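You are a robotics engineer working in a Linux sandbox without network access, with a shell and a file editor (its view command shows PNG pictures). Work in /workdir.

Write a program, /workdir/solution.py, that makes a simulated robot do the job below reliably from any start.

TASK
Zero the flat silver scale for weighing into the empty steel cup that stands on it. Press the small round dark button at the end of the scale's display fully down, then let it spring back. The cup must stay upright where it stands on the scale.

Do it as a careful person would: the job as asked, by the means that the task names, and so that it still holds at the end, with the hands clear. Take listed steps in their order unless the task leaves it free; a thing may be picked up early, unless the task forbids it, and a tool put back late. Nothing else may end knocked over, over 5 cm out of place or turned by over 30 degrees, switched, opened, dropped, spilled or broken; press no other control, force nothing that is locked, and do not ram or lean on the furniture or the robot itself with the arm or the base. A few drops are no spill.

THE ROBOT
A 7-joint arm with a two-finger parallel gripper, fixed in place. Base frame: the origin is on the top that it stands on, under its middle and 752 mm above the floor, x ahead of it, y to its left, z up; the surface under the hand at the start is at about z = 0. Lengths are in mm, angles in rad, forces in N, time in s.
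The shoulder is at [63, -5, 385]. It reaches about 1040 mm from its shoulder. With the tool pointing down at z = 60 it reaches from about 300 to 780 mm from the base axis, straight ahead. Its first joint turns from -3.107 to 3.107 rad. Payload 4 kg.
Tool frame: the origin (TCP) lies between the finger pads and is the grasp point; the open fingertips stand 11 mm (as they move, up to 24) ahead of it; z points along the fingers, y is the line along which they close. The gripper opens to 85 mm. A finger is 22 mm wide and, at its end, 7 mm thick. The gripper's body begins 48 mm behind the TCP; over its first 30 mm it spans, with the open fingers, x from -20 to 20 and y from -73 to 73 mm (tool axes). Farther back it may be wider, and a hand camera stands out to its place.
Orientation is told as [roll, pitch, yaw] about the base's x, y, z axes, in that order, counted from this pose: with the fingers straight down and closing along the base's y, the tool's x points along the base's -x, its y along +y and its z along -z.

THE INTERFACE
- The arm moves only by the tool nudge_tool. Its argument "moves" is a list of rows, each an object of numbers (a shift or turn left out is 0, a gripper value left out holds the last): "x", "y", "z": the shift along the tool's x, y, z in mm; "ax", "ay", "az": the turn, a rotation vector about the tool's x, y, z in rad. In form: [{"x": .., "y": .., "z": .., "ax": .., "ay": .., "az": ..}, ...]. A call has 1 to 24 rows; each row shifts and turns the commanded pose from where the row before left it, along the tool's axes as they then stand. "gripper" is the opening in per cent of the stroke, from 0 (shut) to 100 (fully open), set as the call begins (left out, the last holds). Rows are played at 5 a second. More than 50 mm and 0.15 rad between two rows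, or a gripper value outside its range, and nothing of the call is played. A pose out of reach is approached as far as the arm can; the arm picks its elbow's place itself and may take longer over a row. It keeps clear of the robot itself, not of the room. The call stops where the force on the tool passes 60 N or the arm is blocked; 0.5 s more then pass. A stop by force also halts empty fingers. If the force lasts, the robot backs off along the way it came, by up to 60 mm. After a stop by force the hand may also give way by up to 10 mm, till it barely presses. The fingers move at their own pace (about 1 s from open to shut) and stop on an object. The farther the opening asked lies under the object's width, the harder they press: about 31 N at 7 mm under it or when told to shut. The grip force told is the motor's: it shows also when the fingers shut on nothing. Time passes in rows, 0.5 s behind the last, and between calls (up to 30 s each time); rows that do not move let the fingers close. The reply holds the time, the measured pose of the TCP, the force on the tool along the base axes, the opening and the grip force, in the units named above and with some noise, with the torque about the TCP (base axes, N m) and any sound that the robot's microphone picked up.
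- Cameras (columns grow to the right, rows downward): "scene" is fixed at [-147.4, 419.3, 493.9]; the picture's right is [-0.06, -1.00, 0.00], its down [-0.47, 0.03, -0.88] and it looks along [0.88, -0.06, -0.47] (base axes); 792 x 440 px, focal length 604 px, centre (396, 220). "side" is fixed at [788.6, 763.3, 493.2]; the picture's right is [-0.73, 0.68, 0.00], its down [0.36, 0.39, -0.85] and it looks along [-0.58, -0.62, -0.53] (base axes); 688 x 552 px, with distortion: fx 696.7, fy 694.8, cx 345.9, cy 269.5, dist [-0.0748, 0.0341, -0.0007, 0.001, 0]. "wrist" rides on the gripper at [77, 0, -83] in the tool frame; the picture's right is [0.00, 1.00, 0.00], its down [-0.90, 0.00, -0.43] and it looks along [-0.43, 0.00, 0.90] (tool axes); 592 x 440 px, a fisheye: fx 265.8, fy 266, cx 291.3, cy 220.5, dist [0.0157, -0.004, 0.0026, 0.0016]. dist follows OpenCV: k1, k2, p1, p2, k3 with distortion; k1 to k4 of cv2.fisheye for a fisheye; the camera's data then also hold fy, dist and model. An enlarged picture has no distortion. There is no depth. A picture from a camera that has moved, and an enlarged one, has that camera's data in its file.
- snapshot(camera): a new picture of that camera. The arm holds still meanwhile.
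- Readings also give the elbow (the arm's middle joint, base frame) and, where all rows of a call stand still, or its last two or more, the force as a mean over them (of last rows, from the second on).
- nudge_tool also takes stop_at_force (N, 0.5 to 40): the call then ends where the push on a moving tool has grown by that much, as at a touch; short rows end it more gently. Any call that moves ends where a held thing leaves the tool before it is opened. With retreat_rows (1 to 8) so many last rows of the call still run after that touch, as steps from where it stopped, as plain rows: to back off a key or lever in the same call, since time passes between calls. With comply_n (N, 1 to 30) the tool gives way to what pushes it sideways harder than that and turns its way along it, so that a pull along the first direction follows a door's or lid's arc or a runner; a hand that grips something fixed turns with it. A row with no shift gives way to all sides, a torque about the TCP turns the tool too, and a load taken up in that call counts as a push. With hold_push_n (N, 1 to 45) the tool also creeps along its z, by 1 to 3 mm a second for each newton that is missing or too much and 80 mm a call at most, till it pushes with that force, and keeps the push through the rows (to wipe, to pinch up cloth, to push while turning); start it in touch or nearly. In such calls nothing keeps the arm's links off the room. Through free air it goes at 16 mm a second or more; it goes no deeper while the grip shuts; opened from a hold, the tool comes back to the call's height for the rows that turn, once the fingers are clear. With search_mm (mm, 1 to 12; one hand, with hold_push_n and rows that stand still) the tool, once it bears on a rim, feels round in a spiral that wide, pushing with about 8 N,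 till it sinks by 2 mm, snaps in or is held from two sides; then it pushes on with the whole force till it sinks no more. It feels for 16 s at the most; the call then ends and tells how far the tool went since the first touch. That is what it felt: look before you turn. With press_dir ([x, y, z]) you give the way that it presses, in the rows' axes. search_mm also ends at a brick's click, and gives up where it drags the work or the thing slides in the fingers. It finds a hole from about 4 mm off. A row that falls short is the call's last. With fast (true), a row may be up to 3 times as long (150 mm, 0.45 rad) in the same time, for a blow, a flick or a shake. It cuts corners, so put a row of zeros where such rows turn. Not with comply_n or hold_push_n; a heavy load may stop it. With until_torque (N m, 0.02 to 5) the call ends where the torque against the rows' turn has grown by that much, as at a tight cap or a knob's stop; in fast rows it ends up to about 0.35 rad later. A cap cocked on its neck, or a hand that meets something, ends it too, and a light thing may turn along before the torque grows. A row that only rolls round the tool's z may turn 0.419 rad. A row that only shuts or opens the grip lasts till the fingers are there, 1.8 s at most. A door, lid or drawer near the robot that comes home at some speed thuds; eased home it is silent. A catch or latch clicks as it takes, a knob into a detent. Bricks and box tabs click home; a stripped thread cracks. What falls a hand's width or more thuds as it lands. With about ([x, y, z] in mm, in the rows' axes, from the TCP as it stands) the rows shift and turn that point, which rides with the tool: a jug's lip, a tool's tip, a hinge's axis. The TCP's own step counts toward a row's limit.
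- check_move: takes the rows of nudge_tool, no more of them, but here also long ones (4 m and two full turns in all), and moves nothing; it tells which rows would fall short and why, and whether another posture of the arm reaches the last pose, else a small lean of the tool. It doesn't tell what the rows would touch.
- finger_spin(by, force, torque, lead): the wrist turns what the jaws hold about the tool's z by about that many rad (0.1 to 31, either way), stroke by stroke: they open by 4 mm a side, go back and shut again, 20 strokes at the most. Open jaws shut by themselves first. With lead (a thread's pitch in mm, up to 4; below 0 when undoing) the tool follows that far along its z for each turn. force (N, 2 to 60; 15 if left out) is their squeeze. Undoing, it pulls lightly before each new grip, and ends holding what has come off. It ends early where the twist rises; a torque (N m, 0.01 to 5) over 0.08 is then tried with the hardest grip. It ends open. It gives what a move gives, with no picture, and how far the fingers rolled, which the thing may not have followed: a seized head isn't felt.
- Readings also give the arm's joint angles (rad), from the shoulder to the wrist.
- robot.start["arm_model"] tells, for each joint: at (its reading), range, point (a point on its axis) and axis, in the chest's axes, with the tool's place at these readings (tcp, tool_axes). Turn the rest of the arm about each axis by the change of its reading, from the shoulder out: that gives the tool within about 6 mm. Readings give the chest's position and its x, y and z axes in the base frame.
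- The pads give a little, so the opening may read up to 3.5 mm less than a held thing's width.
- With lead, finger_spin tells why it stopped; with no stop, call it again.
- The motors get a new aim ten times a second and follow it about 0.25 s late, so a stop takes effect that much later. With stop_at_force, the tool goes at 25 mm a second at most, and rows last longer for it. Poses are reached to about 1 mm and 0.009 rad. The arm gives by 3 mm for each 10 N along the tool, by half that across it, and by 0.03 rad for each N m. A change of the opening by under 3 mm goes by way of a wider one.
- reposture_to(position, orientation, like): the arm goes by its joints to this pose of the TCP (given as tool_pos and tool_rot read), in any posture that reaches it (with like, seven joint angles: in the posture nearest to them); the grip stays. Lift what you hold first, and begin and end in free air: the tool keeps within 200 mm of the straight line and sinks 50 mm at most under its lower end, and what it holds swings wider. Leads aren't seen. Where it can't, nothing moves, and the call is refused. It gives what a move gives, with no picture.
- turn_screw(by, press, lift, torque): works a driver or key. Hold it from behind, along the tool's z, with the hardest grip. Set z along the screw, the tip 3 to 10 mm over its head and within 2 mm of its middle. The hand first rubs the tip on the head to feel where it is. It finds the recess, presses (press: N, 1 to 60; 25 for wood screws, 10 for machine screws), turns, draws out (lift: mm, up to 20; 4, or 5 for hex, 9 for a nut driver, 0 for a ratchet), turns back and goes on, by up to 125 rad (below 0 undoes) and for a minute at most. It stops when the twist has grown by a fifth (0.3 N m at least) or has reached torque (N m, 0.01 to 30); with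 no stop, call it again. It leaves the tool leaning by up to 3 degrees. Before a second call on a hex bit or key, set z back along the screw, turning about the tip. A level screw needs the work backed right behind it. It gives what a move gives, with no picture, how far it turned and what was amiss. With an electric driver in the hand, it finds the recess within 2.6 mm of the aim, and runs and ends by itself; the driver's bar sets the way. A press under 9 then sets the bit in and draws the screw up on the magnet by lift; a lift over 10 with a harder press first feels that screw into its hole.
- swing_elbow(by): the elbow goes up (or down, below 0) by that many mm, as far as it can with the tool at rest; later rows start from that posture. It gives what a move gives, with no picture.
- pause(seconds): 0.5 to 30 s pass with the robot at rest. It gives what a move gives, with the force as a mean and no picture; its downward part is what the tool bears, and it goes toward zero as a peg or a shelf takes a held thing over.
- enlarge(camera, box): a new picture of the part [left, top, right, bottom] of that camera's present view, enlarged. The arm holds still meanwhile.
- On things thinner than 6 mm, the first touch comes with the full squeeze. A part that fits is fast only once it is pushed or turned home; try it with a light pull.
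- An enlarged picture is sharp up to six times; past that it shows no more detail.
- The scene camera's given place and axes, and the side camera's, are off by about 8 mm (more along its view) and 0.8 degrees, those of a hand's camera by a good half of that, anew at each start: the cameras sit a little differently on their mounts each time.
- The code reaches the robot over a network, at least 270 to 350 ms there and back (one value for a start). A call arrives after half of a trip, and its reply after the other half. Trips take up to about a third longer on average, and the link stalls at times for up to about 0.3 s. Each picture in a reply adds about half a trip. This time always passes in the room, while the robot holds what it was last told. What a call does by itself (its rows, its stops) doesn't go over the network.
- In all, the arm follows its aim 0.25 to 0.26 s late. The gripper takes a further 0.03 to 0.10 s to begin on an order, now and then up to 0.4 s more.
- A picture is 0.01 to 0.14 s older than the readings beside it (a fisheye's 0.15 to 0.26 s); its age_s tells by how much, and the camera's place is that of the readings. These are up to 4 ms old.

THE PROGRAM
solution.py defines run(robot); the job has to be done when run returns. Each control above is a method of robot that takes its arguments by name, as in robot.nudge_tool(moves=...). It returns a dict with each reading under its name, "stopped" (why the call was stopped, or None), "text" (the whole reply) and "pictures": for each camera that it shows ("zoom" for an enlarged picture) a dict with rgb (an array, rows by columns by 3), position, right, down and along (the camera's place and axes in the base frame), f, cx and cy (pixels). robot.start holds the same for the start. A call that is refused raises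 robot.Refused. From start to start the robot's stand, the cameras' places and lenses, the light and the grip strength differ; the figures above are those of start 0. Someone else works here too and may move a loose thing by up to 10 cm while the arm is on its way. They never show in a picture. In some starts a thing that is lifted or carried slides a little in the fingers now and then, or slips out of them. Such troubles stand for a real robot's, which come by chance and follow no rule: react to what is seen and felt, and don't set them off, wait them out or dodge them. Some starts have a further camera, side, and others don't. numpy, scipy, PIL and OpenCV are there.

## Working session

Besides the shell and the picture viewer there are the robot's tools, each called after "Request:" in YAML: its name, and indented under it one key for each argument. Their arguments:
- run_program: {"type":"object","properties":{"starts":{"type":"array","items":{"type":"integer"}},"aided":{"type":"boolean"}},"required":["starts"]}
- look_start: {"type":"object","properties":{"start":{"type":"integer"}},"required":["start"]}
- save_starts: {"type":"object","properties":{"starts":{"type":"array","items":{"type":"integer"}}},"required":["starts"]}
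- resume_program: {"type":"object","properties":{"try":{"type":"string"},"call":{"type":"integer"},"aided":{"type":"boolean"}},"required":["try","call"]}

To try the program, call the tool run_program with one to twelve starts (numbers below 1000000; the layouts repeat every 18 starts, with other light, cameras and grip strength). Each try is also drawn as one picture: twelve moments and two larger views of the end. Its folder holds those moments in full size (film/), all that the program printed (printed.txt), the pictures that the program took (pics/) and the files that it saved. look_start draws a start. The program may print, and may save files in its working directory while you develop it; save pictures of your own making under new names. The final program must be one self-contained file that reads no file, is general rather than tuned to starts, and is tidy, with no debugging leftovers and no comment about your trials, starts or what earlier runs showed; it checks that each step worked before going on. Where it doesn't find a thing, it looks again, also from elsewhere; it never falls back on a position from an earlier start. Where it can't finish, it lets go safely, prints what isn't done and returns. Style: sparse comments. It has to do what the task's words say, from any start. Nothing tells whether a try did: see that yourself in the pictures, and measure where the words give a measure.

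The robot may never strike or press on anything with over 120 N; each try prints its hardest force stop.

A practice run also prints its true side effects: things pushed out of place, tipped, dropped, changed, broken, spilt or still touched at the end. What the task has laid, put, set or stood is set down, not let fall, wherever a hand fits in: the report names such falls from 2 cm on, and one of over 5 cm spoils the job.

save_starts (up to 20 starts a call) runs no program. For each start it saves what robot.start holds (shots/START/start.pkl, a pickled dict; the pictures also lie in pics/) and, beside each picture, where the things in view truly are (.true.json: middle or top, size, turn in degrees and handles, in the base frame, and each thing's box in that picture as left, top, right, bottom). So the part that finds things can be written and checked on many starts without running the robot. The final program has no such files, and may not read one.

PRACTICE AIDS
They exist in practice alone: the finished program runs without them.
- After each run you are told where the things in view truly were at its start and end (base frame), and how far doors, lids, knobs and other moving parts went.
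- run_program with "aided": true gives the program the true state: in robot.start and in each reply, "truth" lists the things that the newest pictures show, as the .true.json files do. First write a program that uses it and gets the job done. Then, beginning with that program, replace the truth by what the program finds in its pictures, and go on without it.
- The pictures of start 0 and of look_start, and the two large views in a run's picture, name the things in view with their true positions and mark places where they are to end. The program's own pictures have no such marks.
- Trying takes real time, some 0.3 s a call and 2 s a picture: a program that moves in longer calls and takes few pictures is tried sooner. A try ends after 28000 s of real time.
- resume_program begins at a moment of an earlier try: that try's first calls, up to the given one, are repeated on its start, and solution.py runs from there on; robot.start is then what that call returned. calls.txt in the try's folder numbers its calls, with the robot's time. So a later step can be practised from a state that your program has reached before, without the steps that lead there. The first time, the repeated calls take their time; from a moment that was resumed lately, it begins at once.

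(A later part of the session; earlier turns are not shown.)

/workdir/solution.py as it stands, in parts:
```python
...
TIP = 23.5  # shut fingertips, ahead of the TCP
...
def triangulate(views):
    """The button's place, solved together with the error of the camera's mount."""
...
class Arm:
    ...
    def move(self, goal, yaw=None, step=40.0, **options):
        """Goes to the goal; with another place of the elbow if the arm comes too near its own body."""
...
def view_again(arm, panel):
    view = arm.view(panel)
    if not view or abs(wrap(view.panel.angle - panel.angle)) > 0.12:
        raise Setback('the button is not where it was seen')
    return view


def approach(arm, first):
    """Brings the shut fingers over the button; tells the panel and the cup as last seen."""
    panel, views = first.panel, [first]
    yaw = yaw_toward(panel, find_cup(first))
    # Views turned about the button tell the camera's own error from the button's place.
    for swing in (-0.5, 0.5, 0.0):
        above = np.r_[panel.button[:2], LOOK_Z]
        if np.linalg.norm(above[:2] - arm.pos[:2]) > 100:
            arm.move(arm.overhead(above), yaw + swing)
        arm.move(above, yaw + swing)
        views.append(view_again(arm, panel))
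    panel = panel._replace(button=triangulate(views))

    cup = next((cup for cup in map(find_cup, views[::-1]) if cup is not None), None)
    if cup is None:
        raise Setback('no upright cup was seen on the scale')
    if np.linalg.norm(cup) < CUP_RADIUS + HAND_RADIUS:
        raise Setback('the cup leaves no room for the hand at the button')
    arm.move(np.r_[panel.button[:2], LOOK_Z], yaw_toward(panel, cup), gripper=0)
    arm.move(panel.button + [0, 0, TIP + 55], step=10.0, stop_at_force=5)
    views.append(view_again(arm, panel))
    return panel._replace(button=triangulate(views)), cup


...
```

```bash
cd /workdir && python3 - <<'EOF'
src=open('/workdir/clean_013.py').read()
old="""    arm.move(panel.button + [0, 0, TIP + 55], step=10.0, stop_at_force=5)
"""
new="""    views.append(view_again(arm, panel))
    arm.move(triangulate(views) + [0, 0, TIP + 55], step=10.0, stop_at_force=5)
"""
assert src.count(old)==1
src=src.replace(old,new)
open('/workdir/clean_014.py','w').write(src)
open('/workdir/solution.py','w').write(src)
EOF
diff clean_007.py solution.py; python3 -m pyflakes solution.py 2>/dev/null; grep -n "open(\|truth\|_Shim" solution.py
```

```text
297,298c297,298
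<     def move(self, goal, yaw=None, step=40.0, **options):
<         """Goes fingers down on an arc round the first joint, turning the way that the last joint allows."""
---
>     def rows_to(self, goal, yaw, step):
>         """Fingers down on an arc round the first joint, turning the way that the last joint allows."""
314c314,323
<         stopped = self.nudge(rows, **options)
---
>         return rows
> 
>     def move(self, goal, yaw=None, step=40.0, **options):
>         """Goes to the goal; with another place of the elbow if the arm comes too near its own body."""
>         for swing in (0, -20, 40):
>             if swing:
>                 self.state = self.robot.swing_elbow(by=swing)
>             stopped = self.nudge(self.rows_to(goal, yaw, step), **options)
>             if "robot's body" not in (stopped or ''):
>                 break
413c422,423
<     arm.move(panel.button + [0, 0, TIP + 55], step=10.0, stop_at_force=5)
---
>     views.append(view_again(arm, panel))
>     arm.move(triangulate(views) + [0, 0, TIP + 55], step=10.0, stop_at_force=5)
```

Request:
run_program:
  starts: [700002,700003,700004,700005,700006,700007,700008,700009,700010,700011,700012,700013]

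```text
start 700002: the program ran to its end; ended at 58 s after 31 calls; force stops 0; side effects: none; picture: runs/014_start700002/film.png
truly, at the start (base frame, mm): bench scale tare button middle [435.0, 486.0, 19.0], slid to -0.0 (shut 0.0, open 2.0); plain steel cup middle [490.0, 382.0, 73.0], turned 90.0 degrees; vise screw middle [255.0, 283.0, 69.0], turned to 0.0 degrees (shut 0.0, open 360.0); clear spatter guard middle [328.0, 269.0, 35.0], turned 84.0 degrees; bench scale middle [490.0, 400.0, 9.0], turned -180.0 degrees; vise jaw middle [255.0, 105.0, 70.0], slid to 0.0 (shut -70.0, open 36.0); machine vise middle [255.0, 99.0, 46.0], turned 90.0 degrees; steel mug middle [264.0, 39.0, 104.0], turned -90.0 degrees; monitor power button middle [-45.0, 465.0, 58.0], slid to -0.0 (shut 0.0, open 2.0)
truly, at the end (base frame, mm): bench scale tare button middle [435.0, 486.0, 19.0], slid to -0.0 (shut 0.0, open 2.0); plain steel cup middle [490.0, 382.0, 73.0], turned 90.0 degrees; bench scale middle [490.0, 400.0, 9.0], turned -180.0 degrees; clear spatter guard middle [328.0, 269.0, 35.0], turned 84.0 degrees; vise screw middle [255.0, 283.0, 69.0], turned to 0.0 degrees (shut 0.0, open 360.0); vise jaw middle [255.0, 105.0, 70.0], slid to 0.0 (shut -70.0, open 36.0)
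truly, parts that move: bench scale tare button slides from 0 (shut) to 2 (open) mm: -0 at the start, -0 to 2 on the way, -0 at the end; vise screw turns from 0 (shut) to 360 (open) degrees: 0 at the start, 0 to 0 on the way, 0 at the end; vise jaw slides from -70 (shut) to 36 (open) mm: 0 at the start, 0 to 0 on the way, 0 at the end; monitor power button slides from 0 (shut) to 2 (open) mm: -0 at the start, -0 to -0 on the way, -0 at the end
button pressed home with 7.5 N and released
done: the display reads zero and the cup stands where it stood

start 700003: the program ran to its end; ended at 59 s after 32 calls; force stops 0; side effects: none; picture: runs/014_start700003/film.png
truly, at the start (base frame, mm): bench scale tare button middle [70.0, 616.0, 19.0], slid to -0.0 (shut 0.0, open 2.0); plain steel cup middle [182.0, 581.0, 73.0], turned 135.0 degrees; monitor power button middle [-255.0, 262.0, 58.0], slid to -0.0 (shut 0.0, open 2.0); vise screw middle [86.0, 345.0, 69.0], turned to 0.0 degrees (shut 0.0, open 360.0); camera monitor middle [-275.0, 169.0, 106.0], turned 103.0 degrees; clear spatter guard middle [148.0, 387.0, 35.0], turned 129.0 degrees; bench scale middle [170.0, 594.0, 9.0], turned -135.0 degrees
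truly, at the end (base frame, mm): bench scale tare button middle [70.0, 616.0, 19.0], slid to -0.0 (shut 0.0, open 2.0); plain steel cup middle [182.0, 581.0, 73.0], turned 135.0 degrees; bench scale middle [170.0, 594.0, 9.0], turned -135.0 degrees; clear spatter guard middle [148.0, 387.0, 35.0], turned 129.0 degrees; vise screw middle [86.0, 345.0, 69.0], turned to 0.0 degrees (shut 0.0, open 360.0); vise jaw middle [212.0, 219.0, 70.0], slid to 0.0 (shut -70.0, open 36.0)
truly, parts that move: bench scale tare button slides from 0 (shut) to 2 (open) mm: -0 at the start, -0 to 2 on the way, -0 at the end; monitor power button slides from 0 (shut) to 2 (open) mm: -0 at the start, -0 to -0 on the way, -0 at the end; vise screw turns from 0 (shut) to 360 (open) degrees: 0 at the start, 0 to 0 on the way, 0 at the end; vise jaw slides from -70 (shut) to 36 (open) mm: 0 at the start, 0 to 0 on the way, 0 at the end
button pressed home with 10.7 N and released
done: the display reads zero and the cup stands where it stood

start 700004: the program ran to its end; ended at 59 s after 33 calls; force stops 0; side effects: none; picture: runs/014_start700004/film.png
truly, at the start (base frame, mm): bench scale tare button middle [35.0, 651.0, 19.0], slid to -0.0 (shut 0.0, open 2.0); plain steel cup middle [147.0, 617.0, 73.0], turned 135.0 degrees; vise screw middle [51.0, 380.0, 69.0], turned to 0.0 degrees (shut 0.0, open 360.0); clear spatter guard middle [113.0, 422.0, 35.0], turned 129.0 degrees; vise jaw middle [177.0, 254.0, 70.0], slid to 0.0 (shut -70.0, open 36.0); bench scale middle [134.0, 629.0, 9.0], turned -135.0 degrees; machine vise middle [181.0, 250.0, 46.0], turned 135.0 degrees; steel mug middle [230.0, 214.0, 104.0], turned -45.0 degrees
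truly, at the end (base frame, mm): bench scale tare button middle [35.0, 651.0, 19.0], slid to -0.0 (shut 0.0, open 2.0); plain steel cup middle [147.0, 617.0, 73.0], turned 135.0 degrees; bench scale middle [134.0, 629.0, 9.0], turned -135.0 degrees; clear spatter guard middle [113.0, 422.0, 35.0], turned 129.0 degrees; vise screw middle [51.0, 380.0, 69.0], turned to 0.0 degrees (shut 0.0, open 360.0); vise jaw middle [177.0, 254.0, 70.0], slid to 0.0 (shut -70.0, open 36.0)
truly, parts that move: bench scale tare button slides from 0 (shut) to 2 (open) mm: -0 at the start, -0 to 2 on the way, -0 at the end; vise screw turns from 0 (shut) to 360 (open) degrees: 0 at the start, 0 to 0 on the way, 0 at the end; vise jaw slides from -70 (shut) to 36 (open) mm: 0 at the start, 0 to 0 on the way, 0 at the end
button pressed home with 7.1 N and released
done: the display reads zero and the cup stands where it stood

start 700005: the program ran to its end; ended at 59 s after 32 calls; force stops 0; side effects: none; picture: runs/014_start700005/film.png
truly, at the start (base frame, mm): bench scale tare button middle [435.0, 486.0, 19.0], slid to -0.0 (shut 0.0, open 2.0); plain steel cup middle [490.0, 382.0, 73.0], turned 90.0 degrees; vise screw middle [255.0, 283.0, 69.0], turned to 0.0 degrees (shut 0.0, open 360.0); monitor power button middle [-45.0, 465.0, 58.0], slid to -0.0 (shut 0.0, open 2.0); camera monitor middle [-125.0, 414.0, 106.0], turned 58.0 degrees; clear spatter guard middle [328.0, 269.0, 35.0], turned 84.0 degrees; bench scale middle [490.0, 400.0, 9.0], turned -180.0 degrees
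truly, at the end (base frame, mm): bench scale tare button middle [435.0, 486.0, 19.0], slid to -0.0 (shut 0.0, open 2.0); plain steel cup middle [490.0, 382.0, 73.0], turned 90.0 degrees; bench scale middle [490.0, 400.0, 9.0], turned -180.0 degrees; clear spatter guard middle [328.0, 269.0, 35.0], turned 84.0 degrees; vise screw middle [255.0, 283.0, 69.0], turned to 0.0 degrees (shut 0.0, open 360.0); vise jaw middle [255.0, 105.0, 70.0], slid to 0.0 (shut -70.0, open 36.0)
truly, parts that move: bench scale tare button slides from 0 (shut) to 2 (open) mm: -0 at the start, -0 to 2 on the way, -0 at the end; vise screw turns from 0 (shut) to 360 (open) degrees: 0 at the start, 0 to 0 on the way, 0 at the end; monitor power button slides from 0 (shut) to 2 (open) mm: -0 at the start, -0 to -0 on the way, -0 at the end; vise jaw slides from -70 (shut) to 36 (open) mm: 0 at the start, 0 to 0 on the way, 0 at the end
button pressed home with 9.1 N and released
done: the display reads zero and the cup stands where it stood

start 700006: the program ran to its end; ended at 57 s after 31 calls; force stops 0; side effects: none; picture: runs/014_start700006/film.png
truly, at the start (base frame, mm): bench scale tare button middle [70.0, 616.0, 19.0], slid to -0.0 (shut 0.0, open 2.0); plain steel cup middle [182.0, 581.0, 73.0], turned 135.0 degrees; clear spatter guard middle [148.0, 387.0, 35.0], turned 129.0 degrees; vise screw middle [86.0, 345.0, 69.0], turned to 0.0 degrees (shut 0.0, open 360.0); vise jaw middle [212.0, 219.0, 70.0], slid to 0.0 (shut -70.0, open 36.0); steel mug middle [265.0, 179.0, 104.0], turned -45.0 degrees; bench scale middle [170.0, 594.0, 9.0], turned -135.0 degrees; machine vise middle [216.0, 215.0, 46.0], turned 135.0 degrees; probe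 switch middle [445.0, 134.0, 37.0], turned to 0.0 degrees (shut 0.0, open 60.0)
truly, at the end (base frame, mm): bench scale tare button middle [70.0, 616.0, 19.0], slid to -0.0 (shut 0.0, open 2.0); plain steel cup middle [182.0, 581.0, 73.0], turned 135.0 degrees; bench scale middle [170.0, 594.0, 9.0], turned -135.0 degrees; clear spatter guard middle [148.0, 387.0, 35.0], turned 129.0 degrees; vise screw middle [86.0, 345.0, 69.0], turned to 0.0 degrees (shut 0.0, open 360.0); vise jaw middle [212.0, 219.0, 70.0], slid to 0.0 (shut -70.0, open 36.0)
truly, parts that move: bench scale tare button slides from 0 (shut) to 2 (open) mm: -0 at the start, -0 to 2 on the way, -0 at the end; vise screw turns from 0 (shut) to 360 (open) degrees: 0 at the start, 0 to 0 on the way, 0 at the end; vise jaw slides from -70 (shut) to 36 (open) mm: 0 at the start, 0 to 0 on the way, 0 at the end; probe switch turns from 0 (shut) to 60 (open) degrees: 0 at the start, 0 to 0 on the way, 0 at the end
button pressed home with 8.1 N and released
done: the display reads zero and the cup stands where it stood

start 700007: the program ran to its end; ended at 60 s after 32 calls; force stops 0; side effects: none; picture: runs/014_start700007/film.png
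truly, at the start (base frame, mm): bench scale tare button middle [35.0, 651.0, 19.0], slid to -0.0 (shut 0.0, open 2.0); plain steel cup middle [147.0, 617.0, 73.0], turned 135.0 degrees; monitor power button middle [-290.0, 298.0, 58.0], slid to -0.0 (shut 0.0, open 2.0); camera monitor middle [-310.0, 204.0, 106.0], turned 103.0 degrees; vise screw middle [51.0, 380.0, 69.0], turned to 0.0 degrees (shut 0.0, open 360.0); clear spatter guard middle [113.0, 422.0, 35.0], turned 129.0 degrees
truly, at the end (base frame, mm): bench scale tare button middle [35.0, 651.0, 19.0], slid to -0.0 (shut 0.0, open 2.0); plain steel cup middle [147.0, 617.0, 73.0], turned 135.0 degrees; bench scale middle [134.0, 629.0, 9.0], turned -135.0 degrees; clear spatter guard middle [113.0, 422.0, 35.0], turned 129.0 degrees; vise screw middle [51.0, 380.0, 69.0], turned to 0.0 degrees (shut 0.0, open 360.0); vise jaw middle [177.0, 254.0, 70.0], slid to 0.0 (shut -70.0, open 36.0)
truly, parts that move: bench scale tare button slides from 0 (shut) to 2 (open) mm: -0 at the start, -0 to 2 on the way, -0 at the end; monitor power button slides from 0 (shut) to 2 (open) mm: -0 at the start, -0 to -0 on the way, -0 at the end; vise screw turns from 0 (shut) to 360 (open) degrees: 0 at the start, 0 to 0 on the way, 0 at the end; vise jaw slides from -70 (shut) to 36 (open) mm: 0 at the start, 0 to 0 on the way, 0 at the end
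button pressed home with 9.1 N and released
done: the display reads zero and the cup stands where it stood

start 700008: the program ran to its end; ended at 60 s after 34 calls; force stops 0; side effects: none; picture: runs/014_start700008/film.png
truly, at the start (base frame, mm): bench scale tare button middle [435.0, 486.0, 19.0], slid to -0.0 (shut 0.0, open 2.0); plain steel cup middle [490.0, 382.0, 73.0], turned 90.0 degrees; camera monitor middle [-125.0, 414.0, 106.0], turned 58.0 degrees; monitor power button middle [-45.0, 465.0, 58.0], slid to -0.0 (shut 0.0, open 2.0); vise screw middle [255.0, 283.0, 69.0], turned to 0.0 degrees (shut 0.0, open 360.0)
truly, at the end (base frame, mm): bench scale tare button middle [435.0, 486.0, 19.0], slid to -0.0 (shut 0.0, open 2.0); plain steel cup middle [490.0, 382.0, 73.0], turned 90.0 degrees; bench scale middle [490.0, 400.0, 9.0], turned -180.0 degrees; clear spatter guard middle [328.0, 269.0, 35.0], turned 84.0 degrees; vise screw middle [255.0, 283.0, 69.0], turned to 0.0 degrees (shut 0.0, open 360.0); vise jaw middle [255.0, 105.0, 70.0], slid to 0.0 (shut -70.0, open 36.0)
truly, parts that move: bench scale tare button slides from 0 (shut) to 2 (open) mm: -0 at the start, -0 to 2 on the way, -0 at the end; monitor power button slides from 0 (shut) to 2 (open) mm: -0 at the start, -0 to -0 on the way, -0 at the end; vise screw turns from 0 (shut) to 360 (open) degrees: 0 at the start, 0 to 0 on the way, 0 at the end; vise jaw slides from -70 (shut) to 36 (open) mm: 0 at the start, 0 to 0 on the way, 0 at the end
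button pressed home with 7.3 N and released
done: the display reads zero and the cup stands where it stood

start 700009: the program ran to its end; ended at 57 s after 31 calls; force stops 0; side effects: none; picture: runs/014_start700009/film.png
truly, at the start (base frame, mm): bench scale tare button middle [70.0, 616.0, 19.0], slid to -0.0 (shut 0.0, open 2.0); plain steel cup middle [182.0, 581.0, 73.0], turned 135.0 degrees; vise screw middle [86.0, 345.0, 69.0], turned to 0.0 degrees (shut 0.0, open 360.0); monitor power button middle [-255.0, 262.0, 58.0], slid to -0.0 (shut 0.0, open 2.0); camera monitor middle [-275.0, 169.0, 106.0], turned 103.0 degrees; clear spatter guard middle [148.0, 387.0, 35.0], turned 129.0 degrees; bench scale middle [170.0, 594.0, 9.0], turned -135.0 degrees
truly, at the end (base frame, mm): bench scale tare button middle [70.0, 616.0, 19.0], slid to -0.0 (shut 0.0, open 2.0); plain steel cup middle [182.0, 581.0, 73.0], turned 135.0 degrees; bench scale middle [170.0, 594.0, 9.0], turned -135.0 degrees; clear spatter guard middle [148.0, 387.0, 35.0], turned 129.0 degrees; vise screw middle [86.0, 345.0, 69.0], turned to 0.0 degrees (shut 0.0, open 360.0); vise jaw middle [212.0, 219.0, 70.0], slid to 0.0 (shut -70.0, open 36.0)
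truly, parts that move: bench scale tare button slides from 0 (shut) to 2 (open) mm: -0 at the start, -0 to 2 on the way, -0 at the end; vise screw turns from 0 (shut) to 360 (open) degrees: 0 at the start, 0 to 0 on the way, 0 at the end; monitor power button slides from 0 (shut) to 2 (open) mm: -0 at the start, -0 to -0 on the way, -0 at the end; vise jaw slides from -70 (shut) to 36 (open) mm: 0 at the start, 0 to 0 on the way, 0 at the end
button pressed home with 8.5 N and released
done: the display reads zero and the cup stands where it stood

start 700010: the program ran to its end; ended at 57 s after 31 calls; force stops 0; side effects: none; picture: runs/014_start700010/film.png
truly, at the start (base frame, mm): bench scale tare button middle [35.0, 651.0, 19.0], slid to -0.0 (shut 0.0, open 2.0); plain steel cup middle [147.0, 617.0, 73.0], turned 135.0 degrees; vise screw middle [51.0, 380.0, 69.0], turned to 0.0 degrees (shut 0.0, open 360.0); clear spatter guard middle [113.0, 422.0, 35.0], turned 129.0 degrees; vise jaw middle [177.0, 254.0, 70.0], slid to 0.0 (shut -70.0, open 36.0); steel mug middle [230.0, 214.0, 104.0], turned -45.0 degrees; machine vise middle [181.0, 250.0, 46.0], turned 135.0 degrees; bench scale middle [134.0, 629.0, 9.0], turned -135.0 degrees
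truly, at the end (base frame, mm): bench scale tare button middle [35.0, 651.0, 19.0], slid to -0.0 (shut 0.0, open 2.0); plain steel cup middle [147.0, 617.0, 73.0], turned 135.0 degrees; bench scale middle [134.0, 629.0, 9.0], turned -135.0 degrees; clear spatter guard middle [113.0, 422.0, 35.0], turned 129.0 degrees; vise screw middle [51.0, 380.0, 69.0], turned to 0.0 degrees (shut 0.0, open 360.0); vise jaw middle [177.0, 254.0, 70.0], slid to 0.0 (shut -70.0, open 36.0)
truly, parts that move: bench scale tare button slides from 0 (shut) to 2 (open) mm: -0 at the start, -0 to 2 on the way, -0 at the end; vise screw turns from 0 (shut) to 360 (open) degrees: 0 at the start, 0 to 0 on the way, 0 at the end; vise jaw slides from -70 (shut) to 36 (open) mm: 0 at the start, 0 to 0 on the way, 0 at the end
button pressed home with 7.8 N and released
done: the display reads zero and the cup stands where it stood

start 700011: the program ran to its end; ended at 60 s after 32 calls; force stops 0; side effects: none; picture: runs/014_start700011/film.png
truly, at the start (base frame, mm): bench scale tare button middle [435.0, 486.0, 19.0], slid to -0.0 (shut 0.0, open 2.0); plain steel cup middle [490.0, 382.0, 73.0], turned 90.0 degrees; monitor power button middle [-45.0, 465.0, 58.0], slid to -0.0 (shut 0.0, open 2.0); camera monitor middle [-125.0, 414.0, 106.0], turned 58.0 degrees; vise screw middle [255.0, 283.0, 69.0], turned to 0.0 degrees (shut 0.0, open 360.0); clear spatter guard middle [328.0, 269.0, 35.0], turned 84.0 degrees
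truly, at the end (base frame, mm): bench scale tare button middle [435.0, 486.0, 19.0], slid to -0.0 (shut 0.0, open 2.0); plain steel cup middle [490.0, 382.0, 73.0], turned 90.0 degrees; bench scale middle [490.0, 400.0, 9.0], turned -180.0 degrees; clear spatter guard middle [328.0, 269.0, 35.0], turned 84.0 degrees; vise screw middle [255.0, 283.0, 69.0], turned to 0.0 degrees (shut 0.0, open 360.0); vise jaw middle [255.0, 105.0, 70.0], slid to 0.0 (shut -70.0, open 36.0)
truly, parts that move: bench scale tare button slides from 0 (shut) to 2 (open) mm: -0 at the start, -0 to 2 on the way, -0 at the end; monitor power button slides from 0 (shut) to 2 (open) mm: -0 at the start, -0 to -0 on the way, -0 at the end; vise screw turns from 0 (shut) to 360 (open) degrees: 0 at the start, 0 to 0 on the way, 0 at the end; vise jaw slides from -70 (shut) to 36 (open) mm: 0 at the start, 0 to 0 on the way, 0 at the end
button pressed home with 7.5 N and released
done: the display reads zero and the cup stands where it stood

start 700012: the program ran to its end; ended at 58 s after 33 calls; force stops 0; side effects: none; picture: runs/014_start700012/film.png
truly, at the start (base frame, mm): bench scale tare button middle [70.0, 616.0, 19.0], slid to -0.0 (shut 0.0, open 2.0); plain steel cup middle [182.0, 581.0, 73.0], turned 135.0 degrees; vise screw middle [86.0, 345.0, 69.0], turned to 0.0 degrees (shut 0.0, open 360.0); clear spatter guard middle [148.0, 387.0, 35.0], turned 129.0 degrees; bench scale middle [170.0, 594.0, 9.0], turned -135.0 degrees; vise jaw middle [212.0, 219.0, 70.0], slid to 0.0 (shut -70.0, open 36.0); monitor power button middle [-255.0, 262.0, 58.0], slid to -0.0 (shut 0.0, open 2.0); machine vise middle [216.0, 215.0, 46.0], turned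 135.0 degrees
truly, at the end (base frame, mm): bench scale tare button middle [70.0, 616.0, 19.0], slid to -0.0 (shut 0.0, open 2.0); plain steel cup middle [182.0, 581.0, 73.0], turned 135.0 degrees; bench scale middle [170.0, 594.0, 9.0], turned -135.0 degrees; clear spatter guard middle [148.0, 387.0, 35.0], turned 129.0 degrees; vise screw middle [86.0, 345.0, 69.0], turned to 0.0 degrees (shut 0.0, open 360.0); vise jaw middle [212.0, 219.0, 70.0], slid to 0.0 (shut -70.0, open 36.0)
truly, parts that move: bench scale tare button slides from 0 (shut) to 2 (open) mm: -0 at the start, -0 to 2 on the way, -0 at the end; vise screw turns from 0 (shut) to 360 (open) degrees: 0 at the start, 0 to 0 on the way, 0 at the end; vise jaw slides from -70 (shut) to 36 (open) mm: 0 at the start, 0 to 0 on the way, 0 at the end; monitor power button slides from 0 (shut) to 2 (open) mm: -0 at the start, -0 to -0 on the way, -0 at the end
button pressed home with 7.9 N and released
done: the display reads zero and the cup stands where it stood

start 700013: the program ran to its end; ended at 61 s after 33 calls; force stops 0; side effects: none; picture: runs/014_start700013/film.png
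truly, at the start (base frame, mm): bench scale tare button middle [35.0, 651.0, 19.0], slid to -0.0 (shut 0.0, open 2.0); plain steel cup middle [147.0, 617.0, 73.0], turned 135.0 degrees; clear spatter guard middle [113.0, 422.0, 35.0], turned 129.0 degrees; vise screw middle [51.0, 380.0, 69.0], turned to 0.0 degrees (shut 0.0, open 360.0); bench scale middle [134.0, 629.0, 9.0], turned -135.0 degrees; vise jaw middle [177.0, 254.0, 70.0], slid to 0.0 (shut -70.0, open 36.0); machine vise middle [181.0, 250.0, 46.0], turned 135.0 degrees; steel mug middle [230.0, 214.0, 104.0], turned -45.0 degrees
truly, at the end (base frame, mm): bench scale tare button middle [35.0, 651.0, 19.0], slid to -0.0 (shut 0.0, open 2.0); plain steel cup middle [147.0, 617.0, 73.0], turned 135.0 degrees; bench scale middle [134.0, 629.0, 9.0], turned -135.0 degrees; clear spatter guard middle [113.0, 422.0, 35.0], turned 129.0 degrees; vise screw middle [51.0, 380.0, 69.0], turned to 0.0 degrees (shut 0.0, open 360.0); vise jaw middle [177.0, 254.0, 70.0], slid to 0.0 (shut -70.0, open 36.0)
truly, parts that move: bench scale tare button slides from 0 (shut) to 2 (open) mm: -0 at the start, -0 to 2 on the way, -0 at the end; vise screw turns from 0 (shut) to 360 (open) degrees: 0 at the start, 0 to 0 on the way, 0 at the end; vise jaw slides from -70 (shut) to 36 (open) mm: 0 at the start, 0 to 0 on the way, 0 at the end
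button pressed home with 10.7 N and released
done: the display reads zero and the cup stands where it stood
```

```bash
cd /workdir && python3 - <<'EOF'
import glob
from PIL import Image, ImageDraw
ds=sorted(glob.glob('runs/014_start*'))
W,H=300,200
sheet=Image.new('RGB',(W*6,H*4))
for i,d in enumerate(ds):
    z=sorted(glob.glob(d+'/pics/*_zoom.png'))[-1]; w=sorted(glob.glob(d+'/pics/*_wrist.png'))[-1]
    for j,p in enumerate((z,w)):
        im=Image.open(p).convert('RGB'); im.thumbnail((W,H))
        ImageDraw.Draw(im).text((3,3),d[-6:],fill=(255,255,0))
        sheet.paste(im,((i%3*2+j)*W,(i//3)*H))
sheet.save('v/final_014.png')
EOF
cmp solution.py runs/014_start700002/solution.py && echo same
```

```text
same
```

View /workdir/v/final_014.png

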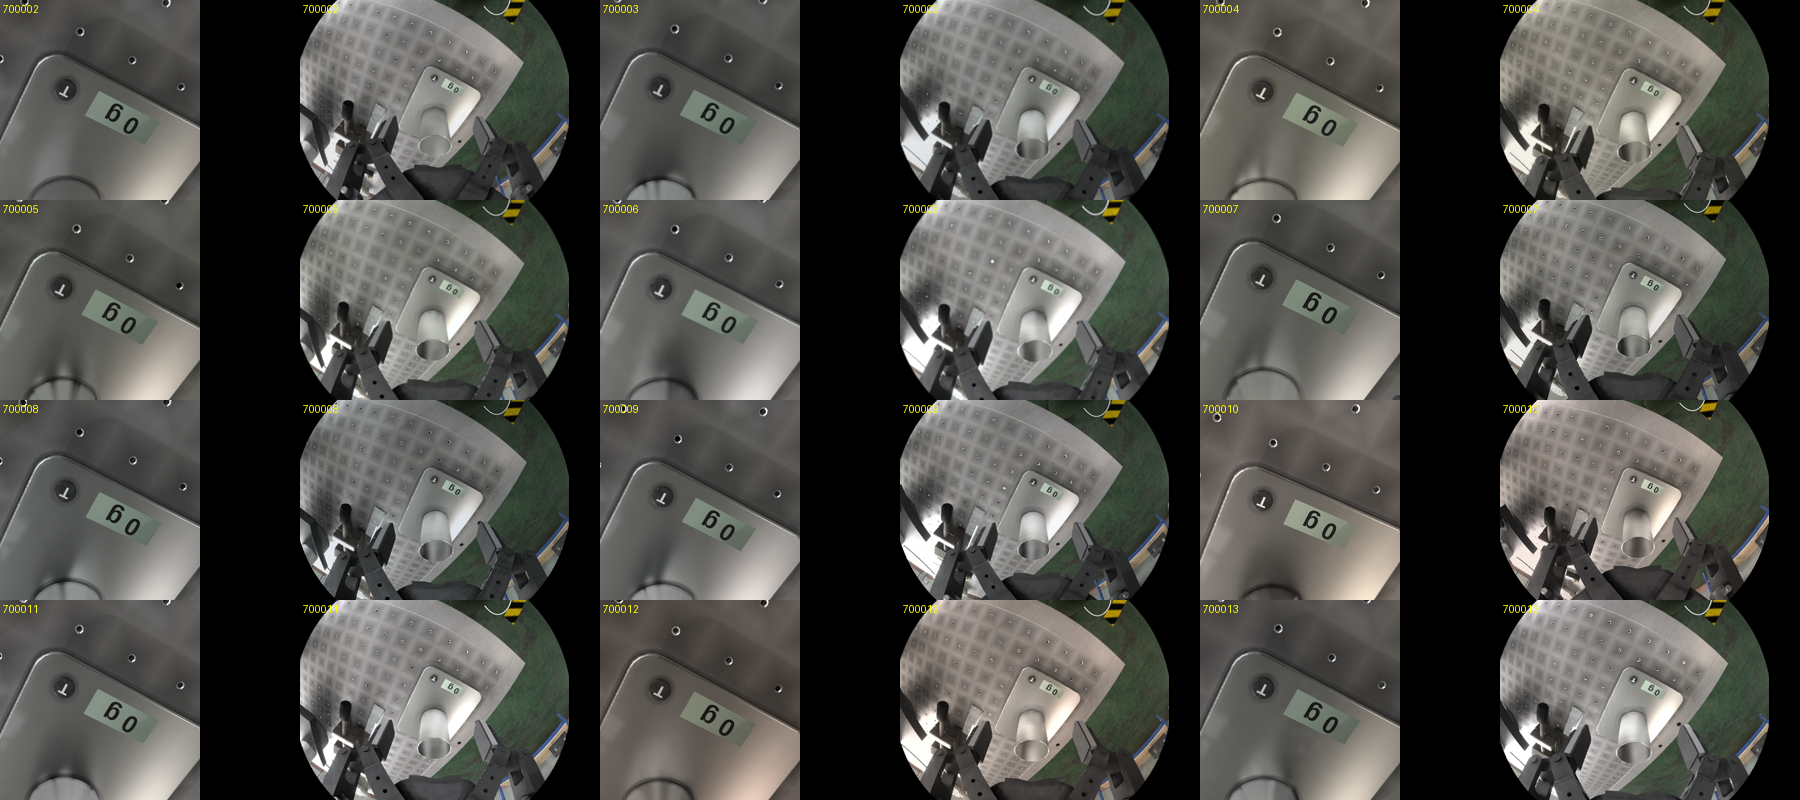

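Request:
run_program:
  starts: [700014,700015,700016,700017,700018,700019]

```text
start 700014: the program ran to its end; ended at 57 s after 31 calls; force stops 0; side effects: none; picture: runs/015_start700014/film.png
truly, at the start (base frame, mm): bench scale tare button middle [70.0, 616.0, 19.0], slid to -0.0 (shut 0.0, open 2.0); plain steel cup middle [182.0, 581.0, 73.0], turned 135.0 degrees; monitor power button middle [-255.0, 262.0, 58.0], slid to -0.0 (shut 0.0, open 2.0); camera monitor middle [-275.0, 169.0, 106.0], turned 103.0 degrees; vise screw middle [86.0, 345.0, 69.0], turned to 0.0 degrees (shut 0.0, open 360.0); clear spatter guard middle [148.0, 387.0, 35.0], turned 129.0 degrees
truly, at the end (base frame, mm): bench scale tare button middle [70.0, 616.0, 19.0], slid to -0.0 (shut 0.0, open 2.0); plain steel cup middle [182.0, 581.0, 73.0], turned 135.0 degrees; bench scale middle [170.0, 594.0, 9.0], turned -135.0 degrees; clear spatter guard middle [148.0, 387.0, 35.0], turned 129.0 degrees; vise screw middle [86.0, 345.0, 69.0], turned to 0.0 degrees (shut 0.0, open 360.0); vise jaw middle [212.0, 219.0, 70.0], slid to 0.0 (shut -70.0, open 36.0)
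truly, parts that move: bench scale tare button slides from 0 (shut) to 2 (open) mm: -0 at the start, -0 to 2 on the way, -0 at the end; monitor power button slides from 0 (shut) to 2 (open) mm: -0 at the start, -0 to -0 on the way, -0 at the end; vise screw turns from 0 (shut) to 360 (open) degrees: 0 at the start, 0 to 0 on the way, 0 at the end; vise jaw slides from -70 (shut) to 36 (open) mm: 0 at the start, 0 to 0 on the way, 0 at the end
button pressed home with 7.6 N and released
done: the display reads zero and the cup stands where it stood

start 700015: the program ran to its end; ended at 59 s after 32 calls; force stops 0; side effects: none; picture: runs/015_start700015/film.png
truly, at the start (base frame, mm): bench scale tare button middle [35.0, 651.0, 19.0], slid to -0.0 (shut 0.0, open 2.0); plain steel cup middle [147.0, 617.0, 73.0], turned 135.0 degrees; bench scale middle [134.0, 629.0, 9.0], turned -135.0 degrees; clear spatter guard middle [113.0, 422.0, 35.0], turned 129.0 degrees; vise screw middle [51.0, 380.0, 69.0], turned to 0.0 degrees (shut 0.0, open 360.0); vise jaw middle [177.0, 254.0, 70.0], slid to 0.0 (shut -70.0, open 36.0); machine vise middle [181.0, 250.0, 46.0], turned 135.0 degrees; steel mug middle [230.0, 214.0, 104.0], turned -45.0 degrees
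truly, at the end (base frame, mm): bench scale tare button middle [35.0, 651.0, 19.0], slid to -0.0 (shut 0.0, open 2.0); plain steel cup middle [147.0, 617.0, 73.0], turned 135.0 degrees; bench scale middle [134.0, 629.0, 9.0], turned -135.0 degrees; clear spatter guard middle [113.0, 422.0, 35.0], turned 129.0 degrees; vise screw middle [51.0, 380.0, 69.0], turned to 0.0 degrees (shut 0.0, open 360.0); vise jaw middle [177.0, 254.0, 70.0], slid to 0.0 (shut -70.0, open 36.0)
truly, parts that move: bench scale tare button slides from 0 (shut) to 2 (open) mm: -0 at the start, -0 to 2 on the way, -0 at the end; vise screw turns from 0 (shut) to 360 (open) degrees: 0 at the start, 0 to 0 on the way, 0 at the end; vise jaw slides from -70 (shut) to 36 (open) mm: 0 at the start, 0 to 0 on the way, 0 at the end
button pressed home with 7.7 N and released
done: the display reads zero and the cup stands where it stood

start 700016: the program ran to its end; ended at 56 s after 31 calls; force stops 0; side effects: none; picture: runs/015_start700016/film.png
truly, at the start (base frame, mm): bench scale tare button middle [35.0, 651.0, 19.0], slid to -0.0 (shut 0.0, open 2.0); plain steel cup middle [147.0, 617.0, 73.0], turned 135.0 degrees; vise screw middle [51.0, 380.0, 69.0], turned to 0.0 degrees (shut 0.0, open 360.0); clear spatter guard middle [113.0, 422.0, 35.0], turned 129.0 degrees; bench scale middle [134.0, 629.0, 9.0], turned -135.0 degrees; vise jaw middle [177.0, 254.0, 70.0], slid to 0.0 (shut -70.0, open 36.0); machine vise middle [181.0, 250.0, 46.0], turned 135.0 degrees; monitor power button middle [-290.0, 298.0, 58.0], slid to -0.0 (shut 0.0, open 2.0); steel mug middle [230.0, 214.0, 104.0], turned -45.0 degrees
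truly, at the end (base frame, mm): bench scale tare button middle [35.0, 651.0, 19.0], slid to -0.0 (shut 0.0, open 2.0); plain steel cup middle [147.0, 617.0, 73.0], turned 135.0 degrees; bench scale middle [134.0, 629.0, 9.0], turned -135.0 degrees; clear spatter guard middle [113.0, 422.0, 35.0], turned 129.0 degrees; vise screw middle [51.0, 380.0, 69.0], turned to 0.0 degrees (shut 0.0, open 360.0); vise jaw middle [177.0, 254.0, 70.0], slid to 0.0 (shut -70.0, open 36.0)
truly, parts that move: bench scale tare button slides from 0 (shut) to 2 (open) mm: -0 at the start, -0 to 2 on the way, -0 at the end; vise screw turns from 0 (shut) to 360 (open) degrees: 0 at the start, 0 to 0 on the way, 0 at the end; vise jaw slides from -70 (shut) to 36 (open) mm: 0 at the start, 0 to 0 on the way, 0 at the end; monitor power button slides from 0 (shut) to 2 (open) mm: -0 at the start, -0 to -0 on the way, -0 at the end
button pressed home with 7.3 N and released
done: the display reads zero and the cup stands where it stood

start 700017: the program ran to its end; ended at 60 s after 33 calls; force stops 0; side effects: none; picture: runs/015_start700017/film.png
truly, at the start (base frame, mm): bench scale tare button middle [35.0, 651.0, 19.0], slid to -0.0 (shut 0.0, open 2.0); plain steel cup middle [147.0, 617.0, 73.0], turned 135.0 degrees; vise screw middle [51.0, 380.0, 69.0], turned to 0.0 degrees (shut 0.0, open 360.0); clear spatter guard middle [113.0, 422.0, 35.0], turned 129.0 degrees; vise jaw middle [177.0, 254.0, 70.0], slid to 0.0 (shut -70.0, open 36.0); bench scale middle [134.0, 629.0, 9.0], turned -135.0 degrees; steel mug middle [230.0, 214.0, 104.0], turned -45.0 degrees; machine vise middle [181.0, 250.0, 46.0], turned 135.0 degrees
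truly, at the end (base frame, mm): bench scale tare button middle [35.0, 651.0, 19.0], slid to -0.0 (shut 0.0, open 2.0); plain steel cup middle [147.0, 617.0, 73.0], turned 135.0 degrees; bench scale middle [134.0, 629.0, 9.0], turned -135.0 degrees; clear spatter guard middle [113.0, 422.0, 35.0], turned 129.0 degrees; vise screw middle [51.0, 380.0, 69.0], turned to 0.0 degrees (shut 0.0, open 360.0); vise jaw middle [177.0, 254.0, 70.0], slid to 0.0 (shut -70.0, open 36.0)
truly, parts that move: bench scale tare button slides from 0 (shut) to 2 (open) mm: -0 at the start, -0 to 2 on the way, -0 at the end; vise screw turns from 0 (shut) to 360 (open) degrees: 0 at the start, 0 to 0 on the way, 0 at the end; vise jaw slides from -70 (shut) to 36 (open) mm: 0 at the start, 0 to 0 on the way, 0 at the end
button pressed home with 7.2 N and released
done: the display reads zero and the cup stands where it stood

start 700018: the program ran to its end; ended at 60 s after 31 calls; force stops 0; side effects: none; picture: runs/015_start700018/film.png
truly, at the start (base frame, mm): bench scale tare button middle [35.0, 651.0, 19.0], slid to -0.0 (shut 0.0, open 2.0); plain steel cup middle [147.0, 617.0, 73.0], turned 135.0 degrees; monitor power button middle [-290.0, 298.0, 58.0], slid to -0.0 (shut 0.0, open 2.0); camera monitor middle [-310.0, 204.0, 106.0], turned 103.0 degrees; vise screw middle [51.0, 380.0, 69.0], turned to 0.0 degrees (shut 0.0, open 360.0); clear spatter guard middle [113.0, 422.0, 35.0], turned 129.0 degrees
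truly, at the end (base frame, mm): bench scale tare button middle [35.0, 651.0, 19.0], slid to -0.0 (shut 0.0, open 2.0); plain steel cup middle [147.0, 617.0, 73.0], turned 135.0 degrees; bench scale middle [134.0, 629.0, 9.0], turned -135.0 degrees; clear spatter guard middle [113.0, 422.0, 35.0], turned 129.0 degrees; vise screw middle [51.0, 380.0, 69.0], turned to 0.0 degrees (shut 0.0, open 360.0); vise jaw middle [177.0, 254.0, 70.0], slid to 0.0 (shut -70.0, open 36.0)
truly, parts that move: bench scale tare button slides from 0 (shut) to 2 (open) mm: -0 at the start, -0 to 2 on the way, -0 at the end; monitor power button slides from 0 (shut) to 2 (open) mm: -0 at the start, -0 to -0 on the way, -0 at the end; vise screw turns from 0 (shut) to 360 (open) degrees: 0 at the start, 0 to 0 on the way, 0 at the end; vise jaw slides from -70 (shut) to 36 (open) mm: 0 at the start, 0 to 0 on the way, 0 at the end
button pressed home with 8.8 N and released
done: the display reads zero and the cup stands where it stood

start 700019: the program ran to its end; ended at 60 s after 33 calls; force stops 0; side effects: none; picture: runs/015_start700019/film.png
truly, at the start (base frame, mm): bench scale tare button middle [35.0, 651.0, 19.0], slid to -0.0 (shut 0.0, open 2.0); plain steel cup middle [147.0, 617.0, 73.0], turned 135.0 degrees; clear spatter guard middle [113.0, 422.0, 35.0], turned 129.0 degrees; vise screw middle [51.0, 380.0, 69.0], turned to 0.0 degrees (shut 0.0, open 360.0); bench scale middle [134.0, 629.0, 9.0], turned -135.0 degrees; vise jaw middle [177.0, 254.0, 70.0], slid to 0.0 (shut -70.0, open 36.0); machine vise middle [181.0, 250.0, 46.0], turned 135.0 degrees; steel mug middle [230.0, 214.0, 104.0], turned -45.0 degrees
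truly, at the end (base frame, mm): bench scale tare button middle [35.0, 651.0, 19.0], slid to -0.0 (shut 0.0, open 2.0); plain steel cup middle [147.0, 617.0, 73.0], turned 135.0 degrees; bench scale middle [134.0, 629.0, 9.0], turned -135.0 degrees; clear spatter guard middle [113.0, 422.0, 35.0], turned 129.0 degrees; vise screw middle [51.0, 380.0, 69.0], turned to 0.0 degrees (shut 0.0, open 360.0); vise jaw middle [177.0, 254.0, 70.0], slid to 0.0 (shut -70.0, open 36.0)
truly, parts that move: bench scale tare button slides from 0 (shut) to 2 (open) mm: -0 at the start, -0 to 2 on the way, -0 at the end; vise screw turns from 0 (shut) to 360 (open) degrees: 0 at the start, 0 to 0 on the way, 0 at the end; vise jaw slides from -70 (shut) to 36 (open) mm: 0 at the start, 0 to 0 on the way, 0 at the end
button pressed home with 9.5 N and released
done: the display reads zero and the cup stands where it stood
```

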